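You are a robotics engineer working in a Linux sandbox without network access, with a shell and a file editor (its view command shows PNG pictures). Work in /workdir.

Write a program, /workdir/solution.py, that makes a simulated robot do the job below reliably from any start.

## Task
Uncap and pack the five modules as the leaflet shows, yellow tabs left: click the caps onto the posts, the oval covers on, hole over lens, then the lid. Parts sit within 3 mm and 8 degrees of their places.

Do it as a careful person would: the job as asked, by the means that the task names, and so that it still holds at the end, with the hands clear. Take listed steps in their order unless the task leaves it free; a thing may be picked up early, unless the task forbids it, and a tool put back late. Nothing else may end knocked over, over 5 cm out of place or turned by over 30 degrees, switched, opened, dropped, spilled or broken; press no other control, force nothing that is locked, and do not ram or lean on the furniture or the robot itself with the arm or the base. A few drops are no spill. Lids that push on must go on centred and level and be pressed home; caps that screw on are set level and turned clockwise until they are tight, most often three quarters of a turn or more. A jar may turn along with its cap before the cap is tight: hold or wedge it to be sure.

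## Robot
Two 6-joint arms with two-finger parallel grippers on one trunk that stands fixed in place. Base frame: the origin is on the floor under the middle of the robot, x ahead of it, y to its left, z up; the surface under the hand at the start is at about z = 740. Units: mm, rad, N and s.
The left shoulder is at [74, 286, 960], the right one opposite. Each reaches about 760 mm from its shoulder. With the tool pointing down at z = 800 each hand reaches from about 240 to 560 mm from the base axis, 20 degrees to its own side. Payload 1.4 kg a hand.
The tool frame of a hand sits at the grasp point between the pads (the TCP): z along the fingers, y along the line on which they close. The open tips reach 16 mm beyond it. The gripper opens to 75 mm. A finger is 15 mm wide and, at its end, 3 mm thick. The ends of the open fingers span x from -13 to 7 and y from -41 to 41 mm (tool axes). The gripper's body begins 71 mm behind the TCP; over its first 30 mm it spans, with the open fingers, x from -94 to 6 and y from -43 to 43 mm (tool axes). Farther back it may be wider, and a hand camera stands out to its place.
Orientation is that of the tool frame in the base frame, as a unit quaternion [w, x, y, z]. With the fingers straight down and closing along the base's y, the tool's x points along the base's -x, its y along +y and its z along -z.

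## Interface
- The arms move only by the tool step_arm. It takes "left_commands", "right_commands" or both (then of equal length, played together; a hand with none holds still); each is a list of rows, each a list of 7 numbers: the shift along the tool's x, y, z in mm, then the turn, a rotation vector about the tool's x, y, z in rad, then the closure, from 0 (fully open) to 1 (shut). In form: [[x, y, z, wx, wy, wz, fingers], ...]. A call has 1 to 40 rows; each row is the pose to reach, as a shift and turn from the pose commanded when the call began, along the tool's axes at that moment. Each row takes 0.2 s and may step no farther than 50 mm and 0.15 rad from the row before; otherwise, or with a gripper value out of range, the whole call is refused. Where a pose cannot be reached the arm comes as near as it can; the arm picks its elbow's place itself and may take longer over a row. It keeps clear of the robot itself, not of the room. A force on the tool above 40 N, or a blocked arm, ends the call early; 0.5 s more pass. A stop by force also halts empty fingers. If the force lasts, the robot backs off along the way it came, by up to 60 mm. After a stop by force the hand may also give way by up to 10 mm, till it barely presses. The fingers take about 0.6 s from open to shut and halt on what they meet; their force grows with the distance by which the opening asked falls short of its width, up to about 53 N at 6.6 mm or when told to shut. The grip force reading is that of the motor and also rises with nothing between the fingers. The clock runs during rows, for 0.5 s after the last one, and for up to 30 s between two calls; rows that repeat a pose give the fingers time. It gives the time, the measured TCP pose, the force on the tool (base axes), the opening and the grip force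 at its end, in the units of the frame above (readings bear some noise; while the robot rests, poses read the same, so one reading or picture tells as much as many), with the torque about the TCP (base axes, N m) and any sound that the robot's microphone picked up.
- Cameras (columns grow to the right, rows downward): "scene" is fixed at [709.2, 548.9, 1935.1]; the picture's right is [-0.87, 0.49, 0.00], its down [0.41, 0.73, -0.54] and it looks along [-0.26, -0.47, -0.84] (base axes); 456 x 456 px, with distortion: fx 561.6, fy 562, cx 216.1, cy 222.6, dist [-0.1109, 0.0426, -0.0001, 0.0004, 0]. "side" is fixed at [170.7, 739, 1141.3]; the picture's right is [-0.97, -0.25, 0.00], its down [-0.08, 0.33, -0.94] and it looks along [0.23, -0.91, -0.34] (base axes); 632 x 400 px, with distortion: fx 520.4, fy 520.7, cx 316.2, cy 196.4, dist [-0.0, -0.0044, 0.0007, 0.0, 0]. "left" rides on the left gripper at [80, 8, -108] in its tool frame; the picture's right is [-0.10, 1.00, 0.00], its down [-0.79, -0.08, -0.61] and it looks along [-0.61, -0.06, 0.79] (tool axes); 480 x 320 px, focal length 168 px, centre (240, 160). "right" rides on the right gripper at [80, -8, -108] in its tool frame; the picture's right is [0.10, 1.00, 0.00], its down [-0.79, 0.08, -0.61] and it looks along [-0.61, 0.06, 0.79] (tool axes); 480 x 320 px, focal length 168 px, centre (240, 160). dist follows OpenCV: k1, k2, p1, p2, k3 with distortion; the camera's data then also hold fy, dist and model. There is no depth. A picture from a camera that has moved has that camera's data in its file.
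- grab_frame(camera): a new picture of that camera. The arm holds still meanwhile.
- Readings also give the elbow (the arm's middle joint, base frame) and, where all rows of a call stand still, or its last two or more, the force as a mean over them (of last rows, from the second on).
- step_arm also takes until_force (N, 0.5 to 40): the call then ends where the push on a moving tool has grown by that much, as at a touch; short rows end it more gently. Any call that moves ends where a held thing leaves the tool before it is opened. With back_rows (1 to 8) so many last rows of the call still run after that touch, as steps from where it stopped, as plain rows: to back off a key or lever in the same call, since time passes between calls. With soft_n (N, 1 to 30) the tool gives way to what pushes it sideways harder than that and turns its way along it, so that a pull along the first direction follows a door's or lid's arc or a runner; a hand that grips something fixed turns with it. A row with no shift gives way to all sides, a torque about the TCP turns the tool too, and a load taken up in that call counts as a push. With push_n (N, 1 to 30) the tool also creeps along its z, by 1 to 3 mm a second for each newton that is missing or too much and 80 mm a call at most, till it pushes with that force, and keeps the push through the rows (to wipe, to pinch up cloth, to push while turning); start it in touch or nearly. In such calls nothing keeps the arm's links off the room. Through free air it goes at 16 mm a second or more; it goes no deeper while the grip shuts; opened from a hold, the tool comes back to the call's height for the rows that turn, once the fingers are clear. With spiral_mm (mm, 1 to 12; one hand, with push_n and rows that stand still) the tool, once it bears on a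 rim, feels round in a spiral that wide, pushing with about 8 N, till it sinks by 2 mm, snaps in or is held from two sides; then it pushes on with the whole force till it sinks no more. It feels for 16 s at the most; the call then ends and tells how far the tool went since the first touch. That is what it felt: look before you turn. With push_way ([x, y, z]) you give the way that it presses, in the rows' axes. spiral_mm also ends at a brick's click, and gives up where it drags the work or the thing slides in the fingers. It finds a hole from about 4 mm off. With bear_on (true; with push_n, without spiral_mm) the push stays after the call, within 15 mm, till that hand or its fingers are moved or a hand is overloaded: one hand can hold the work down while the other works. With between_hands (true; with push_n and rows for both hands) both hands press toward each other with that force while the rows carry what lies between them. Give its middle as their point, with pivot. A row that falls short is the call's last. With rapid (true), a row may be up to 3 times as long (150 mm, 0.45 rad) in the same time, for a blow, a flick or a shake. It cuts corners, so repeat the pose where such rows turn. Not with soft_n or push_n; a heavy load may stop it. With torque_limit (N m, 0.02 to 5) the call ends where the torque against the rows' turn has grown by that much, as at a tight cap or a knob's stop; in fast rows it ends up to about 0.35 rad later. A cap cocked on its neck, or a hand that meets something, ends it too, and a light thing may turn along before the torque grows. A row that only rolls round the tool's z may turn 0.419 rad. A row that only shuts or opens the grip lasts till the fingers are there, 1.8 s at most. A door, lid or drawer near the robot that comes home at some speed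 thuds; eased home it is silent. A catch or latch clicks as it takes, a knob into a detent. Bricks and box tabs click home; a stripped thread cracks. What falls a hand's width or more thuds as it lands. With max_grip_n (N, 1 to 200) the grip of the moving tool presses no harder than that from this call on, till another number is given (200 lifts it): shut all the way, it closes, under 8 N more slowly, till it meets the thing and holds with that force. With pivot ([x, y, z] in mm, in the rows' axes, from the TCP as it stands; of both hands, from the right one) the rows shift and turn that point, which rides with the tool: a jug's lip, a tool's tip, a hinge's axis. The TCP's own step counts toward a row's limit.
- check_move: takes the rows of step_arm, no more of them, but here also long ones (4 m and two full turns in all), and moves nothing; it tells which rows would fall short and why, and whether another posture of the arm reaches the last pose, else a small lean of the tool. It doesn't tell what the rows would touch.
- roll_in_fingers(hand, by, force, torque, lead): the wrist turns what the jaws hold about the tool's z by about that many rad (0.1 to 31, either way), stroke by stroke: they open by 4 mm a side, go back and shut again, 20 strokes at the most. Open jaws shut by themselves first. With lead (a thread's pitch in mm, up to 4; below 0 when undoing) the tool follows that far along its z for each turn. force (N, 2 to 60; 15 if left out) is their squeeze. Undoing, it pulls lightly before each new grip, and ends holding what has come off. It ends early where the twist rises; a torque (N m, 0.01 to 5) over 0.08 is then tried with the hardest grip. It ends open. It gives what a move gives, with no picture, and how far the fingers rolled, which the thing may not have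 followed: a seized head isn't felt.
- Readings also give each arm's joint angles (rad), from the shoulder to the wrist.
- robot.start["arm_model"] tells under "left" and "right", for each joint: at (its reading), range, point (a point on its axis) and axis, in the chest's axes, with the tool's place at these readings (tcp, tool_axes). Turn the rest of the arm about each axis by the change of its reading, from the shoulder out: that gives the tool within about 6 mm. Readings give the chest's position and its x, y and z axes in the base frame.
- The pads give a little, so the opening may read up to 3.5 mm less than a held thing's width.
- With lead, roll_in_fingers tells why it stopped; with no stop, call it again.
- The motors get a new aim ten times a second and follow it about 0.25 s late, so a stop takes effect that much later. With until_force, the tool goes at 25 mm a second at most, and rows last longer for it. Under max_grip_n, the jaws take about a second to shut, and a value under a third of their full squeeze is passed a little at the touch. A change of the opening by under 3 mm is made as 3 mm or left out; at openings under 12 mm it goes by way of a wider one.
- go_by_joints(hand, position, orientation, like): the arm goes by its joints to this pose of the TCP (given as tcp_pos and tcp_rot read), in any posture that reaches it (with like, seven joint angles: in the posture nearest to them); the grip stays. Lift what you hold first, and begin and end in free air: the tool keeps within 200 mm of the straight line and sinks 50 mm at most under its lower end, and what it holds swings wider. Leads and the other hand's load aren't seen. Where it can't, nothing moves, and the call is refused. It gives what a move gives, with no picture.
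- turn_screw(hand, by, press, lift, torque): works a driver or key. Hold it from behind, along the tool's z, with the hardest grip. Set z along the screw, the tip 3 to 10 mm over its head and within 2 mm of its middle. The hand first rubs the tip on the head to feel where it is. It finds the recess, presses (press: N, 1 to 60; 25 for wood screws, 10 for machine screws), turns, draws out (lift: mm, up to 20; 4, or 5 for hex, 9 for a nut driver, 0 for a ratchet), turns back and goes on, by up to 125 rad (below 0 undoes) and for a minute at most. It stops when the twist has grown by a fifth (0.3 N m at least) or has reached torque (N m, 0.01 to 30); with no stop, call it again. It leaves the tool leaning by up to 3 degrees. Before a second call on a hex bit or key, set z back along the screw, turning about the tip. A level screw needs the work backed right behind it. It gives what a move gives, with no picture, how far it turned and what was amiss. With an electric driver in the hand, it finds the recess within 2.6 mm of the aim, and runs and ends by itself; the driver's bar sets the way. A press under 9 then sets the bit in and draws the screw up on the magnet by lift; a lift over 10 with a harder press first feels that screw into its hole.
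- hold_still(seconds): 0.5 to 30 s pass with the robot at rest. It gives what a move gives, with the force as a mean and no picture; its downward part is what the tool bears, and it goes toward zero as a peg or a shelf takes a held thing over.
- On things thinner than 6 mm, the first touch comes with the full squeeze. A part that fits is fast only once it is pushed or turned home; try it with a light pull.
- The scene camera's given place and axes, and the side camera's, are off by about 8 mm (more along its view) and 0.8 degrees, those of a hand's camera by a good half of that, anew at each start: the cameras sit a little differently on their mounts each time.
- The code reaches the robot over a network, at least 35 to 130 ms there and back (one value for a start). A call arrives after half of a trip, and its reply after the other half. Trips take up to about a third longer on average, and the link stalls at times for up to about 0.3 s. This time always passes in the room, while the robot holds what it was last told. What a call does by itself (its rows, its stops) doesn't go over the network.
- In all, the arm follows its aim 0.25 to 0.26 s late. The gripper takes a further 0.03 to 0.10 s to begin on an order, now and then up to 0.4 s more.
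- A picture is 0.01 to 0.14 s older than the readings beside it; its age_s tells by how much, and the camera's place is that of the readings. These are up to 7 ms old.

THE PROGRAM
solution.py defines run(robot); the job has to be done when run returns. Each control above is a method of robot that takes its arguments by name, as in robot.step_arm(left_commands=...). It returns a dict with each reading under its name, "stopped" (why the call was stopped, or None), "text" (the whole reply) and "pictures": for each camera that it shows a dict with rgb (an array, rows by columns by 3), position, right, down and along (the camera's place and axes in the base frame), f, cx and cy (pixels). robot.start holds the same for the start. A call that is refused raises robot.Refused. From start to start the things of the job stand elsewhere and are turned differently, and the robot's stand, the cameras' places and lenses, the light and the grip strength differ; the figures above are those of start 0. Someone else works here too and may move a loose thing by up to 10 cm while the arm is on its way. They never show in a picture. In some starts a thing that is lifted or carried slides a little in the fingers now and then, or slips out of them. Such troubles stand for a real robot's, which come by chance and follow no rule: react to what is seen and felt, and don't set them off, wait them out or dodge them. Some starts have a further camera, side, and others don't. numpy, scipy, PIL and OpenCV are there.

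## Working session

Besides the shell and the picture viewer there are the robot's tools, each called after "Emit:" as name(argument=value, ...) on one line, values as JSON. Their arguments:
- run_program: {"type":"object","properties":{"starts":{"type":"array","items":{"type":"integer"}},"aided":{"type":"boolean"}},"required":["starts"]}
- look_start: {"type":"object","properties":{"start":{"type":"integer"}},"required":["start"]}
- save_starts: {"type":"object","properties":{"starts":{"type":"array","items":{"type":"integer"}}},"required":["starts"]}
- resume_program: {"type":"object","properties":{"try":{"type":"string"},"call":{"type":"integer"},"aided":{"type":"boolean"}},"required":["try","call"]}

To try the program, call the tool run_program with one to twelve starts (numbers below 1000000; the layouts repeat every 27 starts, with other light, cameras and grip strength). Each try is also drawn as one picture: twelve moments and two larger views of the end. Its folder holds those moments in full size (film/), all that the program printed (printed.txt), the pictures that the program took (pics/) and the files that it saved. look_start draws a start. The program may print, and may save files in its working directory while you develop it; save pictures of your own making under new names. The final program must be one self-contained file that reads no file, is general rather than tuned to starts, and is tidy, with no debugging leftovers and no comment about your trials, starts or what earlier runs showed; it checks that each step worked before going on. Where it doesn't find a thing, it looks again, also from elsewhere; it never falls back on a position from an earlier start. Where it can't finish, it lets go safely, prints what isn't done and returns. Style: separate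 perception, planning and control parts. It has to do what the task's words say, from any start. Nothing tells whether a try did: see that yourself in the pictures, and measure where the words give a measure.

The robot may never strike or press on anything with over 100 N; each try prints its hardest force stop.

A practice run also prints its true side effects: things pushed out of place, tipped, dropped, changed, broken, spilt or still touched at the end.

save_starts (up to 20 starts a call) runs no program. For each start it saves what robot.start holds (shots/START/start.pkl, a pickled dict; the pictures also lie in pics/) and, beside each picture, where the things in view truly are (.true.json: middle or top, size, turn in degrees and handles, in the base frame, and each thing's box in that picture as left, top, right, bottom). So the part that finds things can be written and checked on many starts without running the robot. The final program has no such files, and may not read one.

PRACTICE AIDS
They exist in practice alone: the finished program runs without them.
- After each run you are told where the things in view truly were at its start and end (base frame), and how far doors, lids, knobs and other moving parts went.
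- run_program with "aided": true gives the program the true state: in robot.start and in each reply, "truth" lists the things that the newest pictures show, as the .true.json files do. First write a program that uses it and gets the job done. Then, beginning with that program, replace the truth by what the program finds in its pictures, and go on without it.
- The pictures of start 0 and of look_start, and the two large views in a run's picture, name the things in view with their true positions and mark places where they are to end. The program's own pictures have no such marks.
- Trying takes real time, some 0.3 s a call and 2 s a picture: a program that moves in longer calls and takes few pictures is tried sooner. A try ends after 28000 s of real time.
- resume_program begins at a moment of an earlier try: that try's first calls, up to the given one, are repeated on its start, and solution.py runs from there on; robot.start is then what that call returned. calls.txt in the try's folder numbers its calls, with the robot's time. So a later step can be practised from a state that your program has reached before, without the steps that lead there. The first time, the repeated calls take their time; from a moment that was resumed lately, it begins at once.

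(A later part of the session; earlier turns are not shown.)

```bash
cd /workdir && cat src/e_plan.py
```

```text
# ======================================================================================
# Planning: grasps, places and ways
# ======================================================================================

SAFE_Z = TABLE_Z + 50.0         # only the leaflet and the robot reach higher than this
ROBOT_FRONT = 163.0
ROBOT_BODY = [Block(pose([0, 0, 780]), ROBOT_FRONT, 700, 75)] + [Block(pose([60, y, 850]), 70, 70, 210, 70) for y in (-300, 300)]
TABLE = Block(pose([0, 0, TABLE_Z - 200]), 2000, 2000, 200)
FINGER_SECTIONS = [(16, -7, 2.0), (10, -12, 3.4), (2, -18, 4.6), (-8, -26, 6.2), (-18, -35, 9), (-30, -45, 14),
                   (-45, -58, 20), (-66, -94, 23)]       # z, x of the slanted edge, thickness
FINGER_POINTS = np.array([(x, side * y, z, side) for z, edge, thickness in FINGER_SECTIONS for side in (-1, 1)
                          for x in np.linspace(edge, 6.6, 3) for y in (0, thickness)])
BODY_POINTS = np.vstack([grid([-94, -44, 6], [-45, 0, 45], [-75, -110]), grid([-85, -5], [-40, 40], [-160, -210]),
                         [(x, y, z) for x, z in ((71, -115), (89, -101), (85, -132), (102, -119)) for y in (-22, 22)]])
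HAND_POINTS = np.vstack([FINGER_POINTS, np.column_stack([BODY_POINTS, np.zeros(len(BODY_POINTS))])])
TIP_CORNER = np.array([7.0, 0.0, 16.0])
FLIP = pose(axes=rotation([np.pi, 0, 0]))


class Trouble(Exception):
    """A step did not go as planned."""


class Lost(Trouble):
    """A thing is no longer where it was thought to be."""

    def __init__(self, thing, how):
        super().__init__(f"the {thing.kind.name} {how}")
        self.thing = thing


MISHAPS = (Trouble, ArithmeticError, AttributeError, LookupError, TypeError, ValueError, cv2.error)


def hand_points(tools, width):
    local = HAND_POINTS[:, :3] + np.multiply.outer(np.asarray(width, float) / 2, HAND_POINTS[:, 3])[..., None] * [0, 1, 0]
    return local @ np.swapaxes(tools[..., :3, :3], -1, -2) + tools[..., None, :3, 3]


def hand_blocks(arm):
    """The hand, and the wrist behind it, as obstacles for the other arm."""
    return [Block(arm.tool @ pose([-12, 0, -20]), 19, arm.width / 2 + 8, 36),
            Block(arm.tool @ pose([-44, 0, -250]), 52, 55, 230), Block(arm.tool @ pose([55, 0, -136]), 50, 22, 36)]


def top_grasp(yaw, lean, low, along=0.0):
    """The tool's pose in the frame of a thing that it takes from above, tips down to the height low."""
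    axes = tool_axes(yaw, lean)
    behind = 7.0 * (1 - lean / (45 * DEG))
    low += 14.0 * np.sin(max(-lean, 0))
    return pose(np.array([along - behind * np.cos(yaw), -behind * np.sin(yaw), low]) - axes @ TIP_CORNER, axes)


def under_grasp(yaw, lean, height):
    """The tool's pose in the frame of a thing that it takes from below, the middle of its tips at this height."""
    return pose([0, 0, height]) @ FLIP @ pose(axes=tool_axes(yaw, lean)) @ pose([0, 0, -14])


def hook(kind, holds):
    """The tilt with which a load enters its seat: a cover leads with the end that is away from the camera."""
    angle = 9 * DEG * (kind is COVER) * np.sign(holds[..., 1, 0])
    return pose(axes=rotation(np.multiply.outer(angle, [1.0, 0, 0])))


def righting(grips):
    """The angle by which a toppled thing can be tipped back, till the hand or its camera comes too near the table."""
    across = np.abs(grips[..., 0, 1]) < 0.5
    return across * (np.where(grips[..., 0, 0] < 0, 49, 26) * DEG - np.arcsin(grips[..., 0, 2]))


class Grasps:
    """Ways to hold a thing: the tool's poses in its frame before and after closing, the openings and costs."""

    def __init__(self, kind, grips, gaps, costs, holds=None):
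        self.kind, self.grips, self.gaps, self.costs = kind, grips, gaps, costs
        on_ends = np.abs(kind.askew(grips)) > 60 * DEG
        self.holds = np.where(on_ends[..., None, None], grips, kind.squared(grips)) if holds is None else holds
        self.openings, self.widths = kind.width(grips) + 2 * gaps, kind.width(self.holds)

    def __getitem__(self, index):
        return Grasps(self.kind, self.grips[index], self.gaps[index], self.costs[index], self.holds[index])

    def fit_to_seat(self, mount):
        """Whether the thing is held square and deep enough, and a lid so that the camera sees both its ends."""
        kind, holds = self.kind, self.holds
        fit = (np.abs(kind.askew(self.grips)) < 6.5 * DEG) & (apply(holds, [TIP_CORNER])[:, 0, 2] < kind.height - 4.5)
        if kind.oval:
            fit &= self.widths < 2 * kind.waist[0] + 0.55
        if kind is LID:
            ends = apply(inverse(holds @ mount), grid([-92, 92], [0], [kind.height]))
            fit &= (ends[..., 1] > -0.85 * ends[..., 2]).all(1) & (np.abs(holds[:, 0, 3]) < 45)
        return fit

    @classmethod
    @functools.cache
    def of(cls, kind, tight=False):
        """Grasps from above. The tight ones open less, take a cover by its upper edge, or tilt away to the side."""
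        if kind in TOPPLED:
            return cls.across(kind, tight)
        leans = np.arange(-22.5 * DEG if kind.long else 0, kind.steepest, 7.5 * DEG)
        yaws, offsets = ([0, np.pi], span(75, 15)) if kind.long else (np.arange(24) * 15 * DEG, [0])
        gaps = [6.0, 3.5] if not tight else [5.0] if kind is LID else [3.0, 1.5]
        raises = [0, 3.5] if tight and kind is COVER else [0]
        sways = np.array([-11, -6, 6, 11]) * DEG if tight and kind is LID else [0]
        yaw, lean, along, gap, up, sway = grid(yaws, leans, offsets, gaps, raises, sways).T
        grips = np.array([top_grasp(*values) for values in zip(yaw, lean, 0 * up, along)])
        grips = pose(np.outer(kind.low + up + 25 * np.abs(sway), UP), rotation(np.outer(sway, [1, 0, 0]))) @ grips
        askew, slant = np.abs(kind.askew(grips)) / (45 * DEG), (lean / (45 * DEG)) ** 2
        twist = np.where(askew > 1.5, 2.0, (2.5 + 3 * slant) * askew ** 2)      # a thing that turns may roll off the pads' corners
        costs = 1.5 * slant + 0.3 * (lean < 0) + (along / 50) ** 2 + twist + 0.2 * (6 - gap) + 0.3 * up + 200 * sway ** 2
        return cls(kind, grips, gap, costs)[(askew < 1.01) | (askew > 1.99)]

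    @classmethod
    def across(cls, kind, tight):
        """Grasps of a toppled thing; the farther it can then be tipped back, the better."""
        yaws, gaps, raises = (np.arange(4) * np.pi / 2, [4.0, 2.0], [0, 6]) if tight else ([0, np.pi], [8.0], [0])
        yaw, lean, gap, up = grid(yaws, np.arange(-22.5, 46, 7.5) * DEG, gaps, raises).T
        grips = np.array([top_grasp(*values) for values in zip(yaw, lean, kind.low + up)])
        return cls(kind, grips, gap, 0.2 * (8 - gap) + 0.4 * up + 0.1 * np.clip(65 - righting(grips) / DEG, 0, 30))

    @classmethod
    def held(cls, arm):
        grips = inverse(arm.load_pose)[None]
        held = cls(arm.load.kind, grips, np.array([3.5]), np.zeros(1), grips)
        held.widths = np.array([arm.width])
        return held

    @classmethod
    def on_top(cls, kind):
        """Poses in which the shut finger tips stand on the middle of the thing's top."""
        yaw, lean = grid(np.arange(24) * 15 * DEG, np.array([0, -10, 10, 20, 30]) * DEG).T
        axes = np.array([tool_axes(*values) for values in zip(yaw, lean)])
        tips = np.column_stack([7 * np.sign(lean), 0 * lean, 16 + 0 * lean])
        grips = pose(kind.height * UP - (axes @ tips[..., None])[..., 0], axes)
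        return cls(kind, grips, -kind.width(grips) / 2, 3 * np.abs(lean))

    @classmethod
    def facing(cls, kind, held):
        """Grasps from the far side of a thing that is held with this grip, the fingers crossed."""
        closing = np.arctan2(held[1, 1], held[0, 1])
        if held[2, 2] < 0:
            grips = [under_grasp(turn - closing, lean, 5.0) for turn, lean in grid([0, np.pi], [-30 * DEG, -20 * DEG])]
        else:
            grips = [top_grasp(turn + closing, lean * DEG, kind.low + 2) for turn, lean in grid([0, np.pi], [0, 15, 28])]
        grips = np.array(grips)
        return cls(kind, grips, np.full(len(grips), 10.0), 3 * (1 - np.abs(grips[:, 2, 2])) * (held[2, 2] > 0))


class Carry:
    """A plan to carry a thing: the arm, its grasp, and the pose in which the thing is set down."""

    def __init__(self, cost=np.inf, arm=None, grasp=None, goal=None, final=False):
        self.cost, self.arm, self.grasp, self.goal, self.final = cost, arm, grasp, goal, final


def equal_poses(kind, frame):
    """The poses in which a thing is as good as in this one."""
    return frame @ pose(axes=rotation(np.arange(0, TURN - 0.01, kind.period or 15 * DEG)[:, None] * UP))


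class Planner:
    def __init__(self, scene, arms):
        self.scene, self.arms = scene, arms

    def other(self, arm):
        return self.arms[arm is self.arms[0]]

    # ---- costs

    @staticmethod
    def strain(arm, tools):
        """Zero for a pose that is easy to reach, infinite for one that is not within reach."""
        q, short = arm.rough_joints(tools)
        margin = arm.chain.margin(q)
        return np.where((short > 0) | (margin < 0.08), np.inf, 4 * np.maximum(0.4 - margin, 0) + 7 * np.maximum(0.8 - q[..., 2], 0))

    @staticmethod
    def gaps(tools, width, blocks):
        """For each block and each pose, the distance between the hand and that block."""
        points = hand_points(tools, width)
        gaps = np.full((len(blocks), len(tools)), 99.0)
        for k, block in enumerate(blocks):
            near = block.distance(tools[:, :3, 3]) < 250
            gaps[k, near] = block.distance(points[near]).min(-1)
        return gaps

    def crowding(self, tools, width, thing, floor):
        """The cost of the hand's nearness to anything but the thing and the floor that it stands on."""
        higher = [block for block in self.scene.floors() if TABLE_Z + 2 * block.half[2] > floor + 3]
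        gaps = self.gaps(tools, width, self.scene.blocks([thing]) + higher)
        body = apply(tools, BODY_POINTS)
        headroom = np.min([block.distance(body).min(-1) for block in self.scene.blocks([thing]) + [TABLE]], axis=0)
        cost = (np.maximum(1 - gaps / 5, 0) ** 2).sum(0) * 2.5 + np.maximum(1 - headroom / 20, 0) ** 2 * 3
        return np.where((gaps.min(0) < -2) | (headroom < 4), np.inf, cost)

    def cramped(self, arm, tools, width=40.0):
        """The cost of the hand's nearness to the robot's body, which the robot judges by its own readings."""
        true, read = (self.gaps(frames, width, ROBOT_BODY).min(0) for frames in (tools, arm.chain.forward(arm.rough_joints(tools)[0])))
        return np.where((true < 10) | (read < 14), np.inf, np.maximum(28 - read, 0) / 3)

    def take_costs(self, arm, thing, grasps):
        tools = thing.level @ grasps.grips
        costs = grasps.costs + np.maximum(self.strain(arm, tools), self.strain(arm, raised(tools, 45)))
        fair = np.isfinite(costs)
        costs[fair] += self.crowding(tools[fair], grasps.openings[fair], thing, thing.place[2])
        fair = np.isfinite(costs)
        costs[fair] += np.max([self.cramped(arm, raised(tools[fair], height), grasps.openings[fair]) for height in (0, 25)], axis=0)
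        return costs

    def put_costs(self, arm, thing, grasps, goals):
        """For each grasp, the cost of setting the thing down in the best of the goals, and that goal."""
        tools = goals @ grasps.holds[:, None]
        entering = raised(goals @ (hook(thing.kind, grasps.holds) @ grasps.holds)[:, None], 10)
        costs = np.max([self.strain(arm, frames) for frames in (tools, entering, raised(tools, 45))], axis=0)
        if thing.kind is COVER:     # it has to be aimed very finely, which a stretched elbow does badly
            costs += 5 * np.maximum(1.3 - arm.rough_joints(entering)[0][..., 2], 0)
        beyond = costs > np.sort(costs, axis=1)[:, [min(len(goals) - 1, 7)]]
        fair = np.isfinite(costs) & ~beyond
        widths = np.broadcast_to(grasps.widths[:, None] + 7, costs.shape)
        costs[fair] += self.crowding(tools[fair], widths[fair], thing, goals[0, 2, 3])
        costs[fair] += self.cramped(arm, tools[fair])
        costs[beyond | ~grasps.fit_to_seat(arm.mount)[:, None]] = np.inf
        return costs.min(1), goals[costs.argmin(1)]

    # ---- carrying

    def free_spots(self, thing):
        """Poses on the table or in a tray with room all round."""
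        half_x, half_y, _ = thing.kind.size
        yaws = np.arange(0, thing.kind.period or 0.01, 15 * DEG) if thing.kind.long else [0]
        spots = step_pose(grid(np.arange(275, 540, 20.0), span(400, 20), [TABLE_Z + 9], [0], [0], yaws))
        outline = apply(spots, stack(rounded_box(half_x, half_y, 0, 8.0), [(0, 0)])[0])
        room = np.min([block.distance(outline * [1, 1, 0] + [0, 0, z]).min(-1) for z in (TABLE_Z + 3, TABLE_Z + 10)
                       for block in self.scene.blocks([thing]) + self.scene.floors()[-1:]], axis=0)
        free = (room > 16) & (outline[..., 0].min(-1) > 235) & self.scene.on_bench(outline, 40).all(-1)
        spots = spots[free]
        spots[:, 2, 3] = [self.scene.floor_at(place) for place in spots[:, :3, 3]]
        return spots, 0.5 * np.maximum(1 - room[free] / 32, 0)

    def takings(self, thing):
        """The arms that can take the thing, or the one that has it, with their grasps and costs."""
        for arm in self.arms:
            if arm.load is thing:
                return [(arm, Grasps.held(arm), np.zeros(1))]
        options = []
        for grasps in (Grasps.of(thing.kind), Grasps.of(thing.kind, tight=True)):
            for arm in (arm for arm in self.arms if arm.load is None):
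                costs = self.take_costs(arm, thing, grasps)
                if np.isfinite(costs).any():
                    options.append((arm, grasps[np.isfinite(costs)], costs[np.isfinite(costs)]))
            if any(costs.min() < 3 for _, _, costs in options):
                break
        return options

    def lift(self, thing):
        """The easiest way to pick the thing up."""
        return min((Carry(costs.min(), arm, grasps[costs.argmin()]) for arm, grasps, costs in self.takings(thing)),
                   key=lambda plan: plan.cost, default=Carry())

    def direct(self, thing, seat, takings):
        best = Carry()
        for arm, grasps, costs in takings:
            more, goals = self.put_costs(arm, thing, grasps, equal_poses(thing.kind, seat))
            k = (costs + more).argmin()
            if costs[k] + more[k] < best.cost:
                best = Carry(costs[k] + more[k], arm, grasps[k], goals[k], True)
        return best

    def relay(self, thing, seat, takings):
        """Set the thing down on a free spot near its seat, from where it is easy to bring there, or to stand up."""
        spots, narrow = self.free_spots(thing)
        chosen = np.argsort(narrow + np.linalg.norm(spots[:, :3, 3] - seat[:3, 3], axis=1) / 400)[:60]
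        turns = np.array([0, np.pi]) if thing.kind.long else np.arange(0, TURN, 20 * DEG)
        frames = (spots[chosen, None] @ pose(axes=rotation(turns[:, None] * UP))).reshape(-1, 4, 4)
        grasps, onward = Grasps.of(thing.kind), np.full(len(frames), np.inf)
        grasps = grasps[grasps.gaps > 5]
        for arm in self.arms:
            costs = grasps.costs + (thing.kind not in TOPPLED and self.put_costs(arm, thing, grasps, equal_poses(thing.kind, seat))[0])
            good = np.argsort(costs)[:24]
            onward = np.minimum(onward, (costs[good] + self.strain(arm, frames[:, None] @ grasps.grips[good])).min(1))
        onward += np.repeat(narrow[chosen] + np.arange(len(chosen)) / 200, len(turns))
        best = Carry()
        for arm, grasps, costs in takings:
            good = np.argsort(costs)[:24]
            total = onward[:, None] + costs[good] + self.strain(arm, frames[:, None] @ grasps.holds[good])
            spot, k = np.unravel_index(np.argsort(total, axis=None)[:200], total.shape)
            tools = frames[spot] @ grasps.holds[good[k]]
            total = total[spot, k] + self.crowding(tools, grasps.widths[good[k]] + 7, thing, TABLE_Z) + self.cramped(arm, tools)
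            n = total.argmin()
            if total[n] < best.cost:
                best = Carry(total[n], arm, grasps[good[k[n]]], frames[spot[n]])
        return best

    def carry(self, thing, seat):
        """The next leg of the thing's way to its seat."""
        takings = self.takings(thing)
        plan = self.direct(thing, seat, takings)
        if plan.cost > 4.0:
            detour = self.relay(thing, seat, takings)
            plan = detour if detour.cost + 2.5 < plan.cost else plan
        return plan

    def parking(self, arm, tipped=0.0):
        """The nearest free spot on which the arm can set its load down, level or tipped back by this angle."""
        thing, grasps = arm.load, Grasps.held(arm)
        spots, narrow = self.free_spots(thing)
        turns = np.array([0, np.pi]) if thing.kind.long else np.arange(0, TURN, 20 * DEG)
        tilt = pose(axes=rotation([0, -tipped, 0]))
        tilt = raised(tilt, -apply(tilt, thing.kind.shape.corners)[:, 2].min()) if tipped else tilt
        frames = (spots[:, None] @ pose(axes=rotation(turns[:, None] * UP)) @ tilt).reshape(-1, 4, 4)
        tools = frames @ grasps.holds[0]
        costs = np.repeat(narrow, len(turns)) + self.strain(arm, tools) + np.linalg.norm((tools - arm.tool)[:, :3] @ [50, 0, 0, 1], axis=1) / 200
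        good = np.argsort(costs)[:100]
        costs = costs[good] + self.crowding(tools[good], grasps.widths[0] + 7, thing, TABLE_Z) + self.cramped(arm, tools[good])
        if not np.isfinite(costs).any():
            raise Trouble(f"there is no room to set the {thing.kind.name} down")
        return frames[good[costs.argmin()]]

    def touch_spot(self, arm, goal):
        """A bare place on or before the plate, where the load can be stood for a moment, or None."""
        places = apply(self.scene.plate, grid([-37.0, -135.0], span(100, 11.25), [0]))
        frames = pose([[*place[:2], self.scene.floor_at(place)] for place in places], goal[:3, :3])
        tools, blocks = frames @ inverse(arm.load_pose), self.scene.blocks([arm.load])
        outline = apply(frames, stack(rounded_box(*arm.load.kind.size, 4.0), [(0, 2)])[0])
        room = np.min([block.distance(outline).min(-1) for block in blocks + self.scene.floors()[:-1]], axis=0)
        costs = self.strain(arm, tools) + self.crowding(tools, arm.width, arm.load, TABLE_Z + PLATE_TOP)
        costs += np.maximum(1 - room / 8, 0) + np.linalg.norm((frames - goal)[:, :3, 3], axis=1) / 100
        costs += np.where(room < 2.5, np.inf, self.cramped(arm, tools))
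        return frames[costs.argmin()] if costs.min() < 6 else None

    def over_tray(self, arm):
        """Up to three different tool poses that hold the lid before the red of a tray, the best first."""
        steps = step_pose(grid(span(80, 20), span(80, 20), [38], [0], [0], np.arange(0, TURN, 15 * DEG)))
        costs, tools = [np.zeros(0)], [np.zeros((0, 4, 4))]
        for frame, half in self.scene.trays:
            tools.append(frame @ steps @ inverse(arm.load_pose))
            eye, corners = (tools[-1] @ arm.mount)[:, None, :3, 3], apply(frame @ steps, grid([-92, 92], [-25, 25], [19]))
            behind = eye + (corners - eye) * (eye[..., 2:] - TABLE_Z - TRAY_FLOOR) / (eye - corners)[..., 2:]
            outside = np.maximum(Block(frame, *half, 80).distance(behind + 32 * UP) + 32, 0)
            costs.append((outside * (100 / np.linalg.norm(corners - eye, axis=2)) ** 3).sum(1) / 10)
        costs, tools, chosen = np.concatenate(costs), np.concatenate(tools), []
        costs += self.strain(arm, tools) + self.cramped(arm, tools) + np.linalg.norm(tools[:, :3, 0] - arm.tool[:3, 0], axis=1) / 4
        costs[self.gaps(tools, arm.width, self.scene.blocks([arm.load])).min(0) < 10] = np.inf
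        while len(chosen) < 3 and np.isfinite(costs).any():
            chosen.append(tools[costs.argmin()])
            costs[np.linalg.norm((tools - chosen[-1])[:, :3, 0], axis=1) < 0.4] = np.inf
        return chosen

    def press(self, thing):
        """The best way to set the finger tips on the thing's top."""
        grasps = Grasps.on_top(thing.kind)
        options = [(arm, self.take_costs(arm, thing, grasps)) for arm in self.arms if arm.load is None]
        return min((Carry(costs.min(), arm, grasps[costs.argmin()]) for arm, costs in options if np.isfinite(costs).any()),
                   key=lambda plan: plan.cost, default=Carry())

    def meeting(self, holder, takes):
        """Where in the air the other hand can best take the holder's load: its pose and which grip."""
        taker, upright = self.other(holder), inverse(holder.load_pose)[2, 2] < 0
        toward = holder.chain.mirror * (1 if upright else -1)
        x, bearing, tilt, spin = grid([340, 380], span(40 * DEG, 10 * DEG), np.arange(55, 110, 7.5) * DEG,
                                      np.arange(0, TURN, 10 * DEG)).T
        axes = rotation(np.outer(bearing, UP)) @ rotation(np.outer(-toward * tilt, [1, 0, 0])) @ rotation(np.outer(spin, UP))
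        frames = pose(np.column_stack([x, 0 * x, 870 + 0 * x]), axes)
        held = self.strain(holder, frames @ inverse(holder.load_pose))
        frames, held = frames[np.isfinite(held)], held[np.isfinite(held)]
        back = pose([0, 0, -60 if upright else 60])
        total = held[:, None] + takes.costs + np.maximum(self.strain(taker, frames[:, None] @ takes.grips),
                                                         self.strain(taker, frames[:, None] @ back @ takes.grips))
        place, k = np.unravel_index(np.argsort(total, axis=None)[:200], total.shape)
        total, blocks = total[place, k], self.scene.blocks([holder.load]) + [TABLE] + ROBOT_BODY
        for tools in (frames[place] @ inverse(holder.load_pose), frames[place] @ takes.grips[k], frames[place] @ back @ takes.grips[k]):
            total += 4 * np.maximum(1 - self.gaps(tools, 45.0, blocks).min(0) / 30, 0) ** 2
        if not len(total) or total.min() > 8:
            raise Trouble("the hands find no place to meet")
        return frames[place[total.argmin()]], takes[k[total.argmin()]]

    def square_grip(self, arm, kind, place, grip):
        """The grip, turned about the thing's axis so that the pads meet its flat sides well enough."""
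        turns = span(180 * DEG, 5 * DEG)
        grips = pose(axes=rotation(turns[:, None] * UP)) @ grip
        tools = np.array([place @ grips, place @ pose(60 * UP) @ grips])
        costs = self.strain(arm, tools).max(0) + 0.5 * np.abs(turns) + (kind.askew(grips) / (25 * DEG)) ** 2
        blocks = self.scene.blocks(self.scene.things) + self.scene.floors() + [TABLE] + ROBOT_BODY
        return grips[(costs + 4 * np.maximum(1 - self.gaps(tools[0], 40.0, blocks).min(0) / 30, 0) ** 2).argmin()]

    # ---- looking

    def view(self, arm, target, distance, turn=0.0, lean=0.0, off=16 * DEG, tried=()):
        """A tool pose from which the camera sees the target, as near to the wishes as may be but from a new side, or None."""
        turns, leans = grid(span(90 * DEG, 15 * DEG), np.arange(-20, 51, 5) * DEG).T
        bearing = np.arctan2(*(target - arm.chain.base)[1::-1])
        tilt = rotation(np.outer(leans, [np.sin(bearing), -np.cos(bearing), 0]))
        axes = tilt @ rotation(np.outer(bearing + turns, UP)) @ FINGERS_DOWN
        tools = pose(target - distance * axes @ [-np.sin(off), 0, np.cos(off)] - axes @ arm.mount[:3, 3], axes)
        costs = self.strain(arm, tools) + self.cramped(arm, tools) + np.abs(turns - turn) + 2 * np.abs(leans - lean)
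        costs += sum(3 * (np.linalg.norm((tools @ arm.mount)[:, :3, 3] - eye, axis=1) < distance / 4) for eye in tried)
        blocks = self.scene.blocks([arm.load]) + ROBOT_BODY + hand_blocks(self.other(arm))
        costs[(self.gaps(tools, arm.width, blocks).min(0) < 20) | (hand_points(tools, arm.width)[..., 2].min(-1) < SAFE_Z - 10)] = np.inf
        return tools[costs.argmin()] if np.isfinite(costs.min()) else None

    def square_on(self, arm, target):
        """The turn of a view that looks straight across the plate."""
        return yaw_of(self.scene.plate) - np.arctan2(*(target - arm.chain.base)[1::-1])

    def side_views(self, arm, tool, behind=False):
        """Poses above and beside a grasp, or rather behind it, the best first, for a close look at its place."""
        tools = raised(tool, 60) @ pose([[0, 35, 0], [0, -35, 0], [-45, 0, 0], [0, 0, 0]])
        gaps = self.gaps(tools, arm.width if behind else 60.0, self.scene.blocks(self.scene.things) + ROBOT_BODY).min(0)
        costs = np.minimum(self.strain(arm, tools) + self.cramped(arm, tools), 50) + np.maximum(15 - gaps, 0)
        order = np.argsort(costs + [0, 0, -3 if behind else 1.5, 2])
        return tools[order[:max(np.count_nonzero(costs < 12), 1)]]

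    # ---- ways

    def lowest(self, arm, tools):
        points = hand_points(tools, arm.width)[..., 2].min(-1)
        return points if arm.load is None else np.minimum(points, apply(tools @ arm.load_pose, arm.load.kind.corners)[..., 2].min(-1) - 8)

    def aloft(self, arm, tools):
        return shifted(tools, np.maximum(SAFE_Z - self.lowest(arm, tools), 0)[..., None] * UP)

    def clearance(self, arm, tools, blocks):
        """The least distance, in these poses, between the hand and the blocks, and between its load and the robot."""
        gaps = [self.gaps(tools, arm.width, blocks).min()]
        if arm.load:
            gaps += [block.distance(apply(tools @ arm.load_pose, arm.load.kind.corners)).min() for block in ROBOT_BODY]
        return min(gaps)

    def route(self, arm, goal):
        """Postures that take the hand up, across and down to the goal, clear of everything."""
        here, there = self.aloft(arm, arm.tool), self.aloft(arm, goal)
        first, last = arm.joints_for(here)[0], arm.joints_for(there)[0]
        blocks = self.scene.blocks(self.scene.things) + ROBOT_BODY + hand_blocks(self.other(arm))
        enough = min(15.0, self.clearance(arm, np.array([here, there]), blocks) - 1)
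        detours = [[]] + [[arm.joints_for(arm.station(bearing, radius, height))[0] * [1, 1, 1, 1, 1, 0] + share * np.eye(6)[5]
                           for bearing, share in stops]
                          for radius, height in ((330, 860), (280, 950))
                          for stops in ([((first[0] + last[0]) / 2, (first[5] + last[5]) / 2)], [(first[0], first[5])],
                                        [(last[0], last[5])], [(first[0], first[5]), (last[0], last[5])])]
        best, widest = None, -np.inf
        for stops in detours:
            knots = [first, *stops, last]
            path = np.vstack([np.linspace(a, b, int(np.abs(b - a).max() / 0.09) + 2)[1:] for a, b in zip(knots[:-1], knots[1:])])
            tools = arm.tool_at(path, 0.0)
            sagging = self.lowest(arm, tools) < SAFE_Z - 1
            tools = self.aloft(arm, tools)
            path[sagging] = arm.joints_for(tools[sagging])[0] if sagging.any() else path[sagging]
            gap = min(self.clearance(arm, tools, blocks), self.gaps(arm.chain.forward(path), arm.width, ROBOT_BODY).min())
            if gap > widest:
                best, widest = path, gap
            if gap >= enough:
                break
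        if widest < min(enough, 0):
            raise Trouble(f"the {arm.side} hand finds no free way")
        ends = [arm.joints_for(between(a, b, np.linspace(0, 1, int(abs(b[2, 3] - a[2, 3]) / 20) + 2)[1:]))[0]
                for a, b in ((arm.tool, here), (there, goal))]
        return np.vstack([ends[0], ends[0][-1:], best, best[-1:], ends[1]])
```

```bash
cd /workdir && cat src/g_skills.py | head -330
```

```text
# ======================================================================================
# Control: looking, taking, handing over and pressing home
# ======================================================================================

class Seating:
    """How a kind of thing goes into its seat."""

    def __init__(self, entry, inside, leeway, squareness, push):
        self.entry = entry                  # how far it goes in
        self.inside = inside                # how much of that it has to have gone before it may be pushed
        self.leeway = np.array(leeway)      # how well it has to be aimed, along its x and y
        self.squareness = squareness        # the weights of errors in tilt and in turn, in mm per rad
        self.push = push                    # the force that takes it home


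SEATINGS = {BLISTER: Seating(5.0, 1.6, (0.45, 0.45), (50, 110), 4.0), CAP: Seating(9.3, -2.0, (0.7, 0.7), (20, 0), 27.0),
            MODULE: Seating(11.0, 1.2, (0.7, 0.7), (25, 25), 4.0), COVER: Seating(8.2, 0.4, (0.3, 0.6), (35, 35), 27.0),
            LID: Seating(6.5, 1.6, (0.35, 0.35), (20, 160), 19.0)}
FEELING = 1.6 * np.array([(0, 0), (0, 0), (1, -1), (-1, -1), (0, 1), (1, 1), (-1, 1), (0, -2), (2, 0), (-2, 0)])


class Hands:
    """What the two arms can do with the things of the scene."""

    CALIBRATION_VIEWS = [(0, 15, 290, 18), (35, 25, 240, 15), (-35, 25, 240, 15), (0, 35, 210, 12), (0, 5, 230, 30),
                         (50, 5, 220, 22), (-50, 10, 220, 22), (0, 20, 200, 16)]    # turn, lean, distance, off centre

    def __init__(self, robot):
        self.link, self.calibration = Link(robot), Calibration()
        self.left, self.right = self.arms = [Arm(self.link, side, self.calibration) for side in ("left", "right")]
        self.scene = Scene()
        self.planner = Planner(self.scene, self.arms)
        self.met = {}       # the postures in which the hands last met

    # ---- getting about

    def travel(self, arm, goal, rest=3):
        reply = arm.follow(self.planner.route(arm, goal), rest)
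        self.carry_along()
        if reply["stopped"] or np.linalg.norm((arm.tool - goal)[:3, 3]) > 15:
            raise Trouble(f"the {arm.side} hand did not get through: {reply['stopped']}")

    def move(self, arm, goal, speed=60.0, rest=3):
        reply = arm.move(goal, speed, rest)
        self.carry_along()
        if reply["stopped"]:
            raise Trouble(f"the {arm.side} hand was stopped: {reply['stopped']}")
        return reply

    def view(self, arm, target, distance, turn=0.0, lean=0.0, off=16 * DEG, tried=()):
        """Take the hand to where its camera sees the target; false if that cannot be done."""
        tool = self.planner.view(arm, target, distance, turn, lean, off, tried)
        with contextlib.suppress(Trouble):
            if tool is not None:
                self.travel(arm, tool)
                return True
        return False

    def stand_by(self, arm):
        station = arm.station(-0.5, 300, 900)
        if np.linalg.norm((arm.tool - station)[:3, 3]) > 30:
            self.travel(arm, station, 0)

    def rise(self, arm):
        """Draw a hand that is down among the things slowly up, so that it drags none of them along."""
        depth = SAFE_Z - 10 - self.planner.lowest(arm, arm.tool)
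        if depth > 3:
            self.move(arm, raised(arm.tool, min(depth, 20)), 20, 0)

    def carry_along(self):
        for arm in self.arms:
            if arm.load:
                arm.load.pose = arm.tool @ arm.load_pose

    # ---- looking

    def look(self, arm, at_other=False):
        """A shot from the hand's camera; the plate, if it is in view, corrects the arm's pose."""
        self.carry_along()
        shot, other = arm.look(), self.planner.other(arm).hulls()
        shape, hulls = self.scene.landmark()
        clear = shot.masked(hulls + other)
        if np.linalg.norm(shot.eye - apply(self.scene.plate, [-40, 0, 0])) < 300 and clear.share_seen(shape, self.scene.plate) > 0.4:
            fit = fit_shape(clear, shape, self.scene.plate, [4, 4, 4, 0.02, 0.02, 0.02], reaches=(6, 4, 2.5, 1.5))
            before = arm.tool  # DEV
            if fit.share > 0.6 and fit.matched > 50:
                arm.learn_from_plate(shot, fit)
                self.carry_along()
            dbg('    plate', fit.matched, '%.2f' % fit.share, (arm.tool - before)[:3, 3])  # DEV
        return shot if at_other else shot.masked(other)

    def calibrate(self, arm):
        """Learn the arm's errors from views of the plate; gives the shots that showed it."""
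        shots = []
        for turn, lean, distance, off in self.CALIBRATION_VIEWS:
            if self.view(arm, apply(self.scene.plate, [-35, 0, 8]), distance, turn * DEG, lean * DEG, off * DEG):
                shot = arm.look().masked(self.planner.other(arm).hulls())
                fit = search_plate(shot, BARE_PLATE, self.scene.plate)
                if fit.share > 0.6 and arm.learn_from_plate(shot, fit) < Calibration.OUTLIER:
                    self.scene.plate = self.calibration.plate()
                    shots.append(shot)
                dbg('  cal', arm.side, fit.matched, '%.2f' % fit.share, len(shots))  # DEV
        return shots

    def sight(self, arm, thing, reach):
        """Look at a loose thing and bring its pose up to date; false if it does not show."""
        shot = self.look(arm).masked(self.scene.clutter(thing), 1)
        if not thing.refine(shot, reach):
            return False
        thing.find_front(shot)
        show(self, 'sight', thing)  # DEV
        return True

    def recognise(self, arm, thing):
        """The same for a first close look: the thing may lie otherwise, or be something else, than it seemed."""
        shot = self.look(arm).masked(self.scene.clutter(thing), 1)
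        thing.doubt()
        if len(thing.kinds) > 1 or thing.kind.upright is COVER:
            found = self.scene.identify([shot], thing.pose, thing.kinds, 12)
            if found is None:
                return False
            agree = np.sign(found.pose[:3, 0] @ thing.pose[:3, 0])
            front = found.front + agree * thing.front * (found.kind is thing.kind)
            thing.kind, thing.kinds, thing.pose, thing.front = found.kind, (found.kind,), found.pose, front
        if not thing.refine(shot, 12, span(24 * DEG, 8 * DEG) if thing.kind.period else [0]):
            return False
        thing.find_front(shot)
        show(self, 'recognise', thing)  # DEV
        return True

    def look_over(self, arm, thing, grip):
        """Recognise the thing from beside its grasp; from other sides too, since a glare may hide its outline."""
        for tool in self.planner.side_views(arm, thing.level @ grip):
            self.travel(arm, tool)
            if self.recognise(arm, thing):
                return
        raise Lost(thing, "is not where it was")

    def inspect(self, arm, thing):
        """Look at a thing in its seat from aslant, if need be with the other hand too; true if it shows as it should."""
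        target, expected, other, eyes = thing.place + 10 * UP, thing.pose, self.planner.other(arm), []
        for looker, turn, lean in ((arm, 0, 28), (arm, 25, 18), (other, 0, 28), (arm, -25, 18)):
            self.stand_by(self.planner.other(looker))
            turn = self.planner.square_on(looker, target) + turn * DEG
            if self.view(looker, target, 230 if thing.kind.long else 150, turn, lean * DEG, tried=eyes):
                thing.pose, shot = expected, self.look(looker)
                eyes.append(shot.eye)
                seen = thing.shows_seated(shot.masked(self.scene.clutter(thing), 0) if thing.kind is BLISTER else shot)
                show(self, 'inspect %s %.1f' % (seen, thing.footing), thing)  # DEV
                if seen:
                    self.stand_by(other)
                    return True
        return False

    def check_seat(self, arm, thing):
        if self.inspect(arm, thing):
            return
        if thing.kind is BLISTER:
            thing.seat, thing.home, thing.propped = None, False, True
            raise Trouble("the blister does not lie flat in its nest")
        raise Lost(thing, "is not in its seat")

    def feel_load(self, arm):
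        thing = arm.load
        if thing and arm.width < thing.kind.thinnest - 5:
            arm.load = None
            raise Lost(thing, "slipped out of the fingers")

    def check_load(self, arm, fresh=False):
        """See that the load is still in the fingers, and how it sits there; gives the shot."""
        self.feel_load(arm)
        thing, kind, turns, shot = arm.load, arm.load.kind, [0.0], self.look(arm)
        if kind is MODULE and not fresh:    # its outline is lost in the shade of a pocket
            return shot
        if fresh and kind.oval and DEG < abs(kind.askew(inverse(arm.load_pose))) < 60 * DEG:
            turns = np.linspace(0, kind.askew(inverse(arm.load_pose)), 9)
        spread = [0.8, 0.2, 0.8, 0.01, 0.03, 0.03] if fresh else [0.15, 0.15, 0.15, 0.005, 0.02, 0.015]
        spin, sinking = np.kron(np.eye(2), arm.load_pose[:3, :3]), np.r_[thing.pose[2, :3], 0, 0, 0]
        held, slid = Thing(kind, thing.pose), Thing(kind, thing.pose)
        held.doubt(spin.T @ np.diag(np.square(spread)) @ spin + 0.7 * np.outer(sinking, sinking))
        slid.doubt(16 * held.covariance)
        share, enough = held.refine(shot, float(len(turns) > 1), turns, enough=0.38), 0.5 if kind is LID else 0.6
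        if share < enough and slid.refine(shot, 7, turns, enough=max(enough, share + 0.27)):
            held = slid
        elif not share:
            raise Trouble(f"the {kind.name} has shifted in the fingers")
        dbg('    in hand', held is slid, '%.2f' % share, inverse(arm.tool)[:3, :3] @ (held.pose - thing.pose)[:3, 3], pose_step(inverse(thing.pose) @ held.pose)[3:] / DEG)  # DEV
        thing.pose, thing.covariance = held.pose, held.covariance
        if kind is MODULE:
            thing.find_front(shot, 7 * DEG)
        arm.load_pose = inverse(arm.tool) @ thing.pose
        show(self, 'held', thing)  # DEV
        return shot

    # ---- taking and letting go

    def close_on(self, arm, thing, squeeze):
        """Shut the fingers, and feel that the thing is between them; gives the arm."""
        grip = inverse(thing.pose) @ arm.tool
        width, opening = thing.kind.width(grip), arm.width
        if thing.kind is COVER and abs(thing.kind.askew(grip)) > 10 * DEG:      # a hard squeeze could shoot it away as it turns
            arm.set_width(0, max_grip_n=5)
        arm.set_width(0, max_grip_n=squeeze)
        dbg('    closed', arm.width, 'expected %.1f' % width)  # DEV
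        if not thing.kind.thinnest - 5 < arm.width < width + 3:
            arm.set_width(opening)
            raise Trouble(f"the fingers did not close on the {thing.kind.name}")
        arm.load, arm.load_pose = thing, inverse(arm.tool) @ thing.pose
        if thing.kind.long or thing.kind is MODULE and arm.width < MODULE.thinnest + 1:
            arm.load_pose = inverse(thing.kind.squared(inverse(arm.load_pose)))
        arm.load_pose[1, 3] = 0.0
        return arm

    def let_go(self, arm, gap=4.0):
        self.carry_along()
        arm.set_width(arm.width + 1 + 2 * gap)
        arm.load = None

    def approach(self, thing, plan_for):
        """Bring a hand close over the thing, as the plan has it, which is made anew if the thing lies otherwise."""
        for attempt in range(4):
            plan, kind, before = plan_for(thing), thing.kind, thing.pose
            if plan.arm is None:
                raise Lost(thing, "seems to be out of reach")
            arm, grip = plan.arm, plan.grasp.grips
            dbg('  plan', kind.name, arm.side, 'cost %.1f' % plan.cost, 'final', plan.final, 'lean %.0f' % (180 - tilt_of(grip) / DEG), 'askew %.0f' % (kind.askew(grip) / DEG), 'open %.1f' % plan.grasp.openings, None if plan.goal is None else plan.goal[:3, 3])  # DEV
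            self.stand_by(self.planner.other(arm))
            arm.closure = 1 - plan.grasp.openings / Arm.OPEN
            self.look_over(arm, thing, grip)
            if thing.kind.name != kind.name:
                raise Trouble(f"what seemed a {kind.name} is a {thing.kind.name}")
            if self.unmoved(thing, before):
                clear, seen = max(kind.height - apply(grip, TIP_CORNER)[2], 0), False
                for height in (clear + 18, clear + 5):
                    self.move(arm, raised(thing.level @ grip, height))
                    seen |= self.sight(arm, thing, 3)
                if (seen or attempt > 0) and self.unmoved(thing, before, 1.6):
                    return plan
        raise Trouble(f"the {thing.kind.name} does not show clearly")

    @staticmethod
    def unmoved(thing, before, leeway=1.0):
        """Whether a plan for the thing's former pose still holds. The ends of the clear lid show only roughly."""
        change = pose_step(inverse(before) @ thing.pose)
        return np.linalg.norm(change[:2] / [4 if thing.kind is LID else 1, 1]) < 5 * leeway and abs(change[5]) < 10 * DEG * leeway

    def feel_top(self, arm, thing, goal):
        """Touch the thing's top with shut fingers; puts its height right, and gives the change."""
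        opening, top = Arm.OPEN * (1 - arm.closure), thing.place[2] + thing.kind.height
        touching = raised(goal, top - apply(goal, TIP_CORNER)[2])
        self.move(arm, raised(touching, 8), 40)
        arm.settle(raised(touching, 8), 1.5, 3, (1, 1, 0.2, 10, 10, 10))
        arm.set_width(5)
        self.move(arm, raised(touching, -7), 20)
        change = float(np.clip(hand_points(arm.tool, arm.width)[:, 2].min() + Arm.GIVE - top, -4, 4))
        dbg('    top %.1f' % (hand_points(arm.tool, arm.width)[:, 2].min() - top), (arm.tool - touching)[:3, 3], arm.force)  # DEV
        self.move(arm, raised(touching, change + 6), 40, 0)
        arm.set_width(opening)
        thing.pose = raised(thing.pose, change)
        return change

    def grip(self, thing, plan_for):
        """Shut a hand on a thing where it lies; gives that arm."""
        plan = self.approach(thing, plan_for)
        arm, goal, gap = plan.arm, thing.level @ plan.grasp.grips, plan.grasp.gaps
        if thing.kind is CAPPED:    # the fingers must take the cap alone, or their squeeze may pop it off
            goal = raised(goal, self.feel_top(arm, thing, goal))
        arm.settle(raised(goal, (arm.tool - goal)[2, 3]), 0.3 * gap + 0.6, 4, (1, 1, 0.2, 10, 10, 10))
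        dbg('    hovering', (arm.tool - goal)[:3, 3])  # DEV
        self.move(arm, goal, 30)
        dbg('    arrived', (arm.tool - goal)[:3, 3])  # DEV
        arm.settle(goal, 2.0 if thing.kind is LID else min(0.3 * gap + 0.2, 1.0))
        dbg('    settled', (arm.tool - goal)[:3, 3])  # DEV
        for higher in (2.0, 4.0) if thing.kind is MODULE else ():      # the tips may meet its wider base
            with contextlib.suppress(Trouble):
                return self.close_on(arm, thing, thing.kind.squeeze)
            arm.settle(raised(goal, higher), 0.8)
        return self.close_on(arm, thing, thing.kind.squeeze)

    def lift(self, arm):
        self.move(arm, raised(arm.tool, 22), 50)
        self.check_load(arm, fresh=True)
        overhang = ROBOT_FRONT + 15 - arm.load.hull[:, 0].min()
        if overhang > 0:
            self.move(arm, shifted(arm.tool, [overhang, 0, 0]), 40, 0)
        return arm

    def take(self, thing, plan_for):
        """Pick a thing up; gives the arm that has it."""
        return self.lift(self.grip(thing, plan_for))

    # ---- setting down

    def push(self, arm, force, point, shares=(0.3, 0.55, 0.8, 1.0)):
        """Push harder and harder; true if something snapped on or popped off."""
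        base, lead, last, clicks = arm.aim_q, arm.force_lead(force, point), 0.0, self.link.clicks
        for share in shares:
            aims = base + np.outer([(last + share) / 2, share, share, share], lead)
            reply = arm.send(arm.spaced(np.clip(aims, arm.q - arm.BLOCKED, arm.q + arm.BLOCKED)))
            last = share
            dbg('    push %.0f' % (share * np.linalg.norm(force)), arm.force, arm.tool[:3, 3], arm.width)  # DEV
            if self.link.clicks != clicks or reply["stopped"]:
                break
        return self.link.clicks != clicks

    def relax(self, arm):
        """Ease off a push, slowly at the end: an arm that springs back would pull at its load."""
        arm.send(arm.spaced(arm.q + np.outer(np.linspace(0.9, 0, 9) ** 2, arm.aim_q - arm.q)))
        self.carry_along()

    def holding(self, arm, goal, height=0.0):
        """The tool's pose with the load this high over its goal."""
        return raised(goal @ inverse(arm.load_pose), height)

    def lower_onto(self, arm, goal):
        """Stand the load on a spot; false if something turns out to lie there."""
        thing = arm.load
        if not thing.kind.long:
            self.travel(arm, self.planner.side_views(arm, self.holding(arm, goal), behind=True)[0])
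            if self.scene.note_strangers(self.look(arm).masked([thing.hull], 4), goal[:3, 3]):
                return False
        self.travel(arm, self.holding(arm, goal, 28))
        self.feel_load(arm)
        with contextlib.suppress(Trouble):
            self.check_load(arm)
        self.move(arm, self.holding(arm, goal, -3), 25)
        self.relax(arm)
        dbg('    stands', (thing.pose - goal)[:3, 3])  # DEV
```

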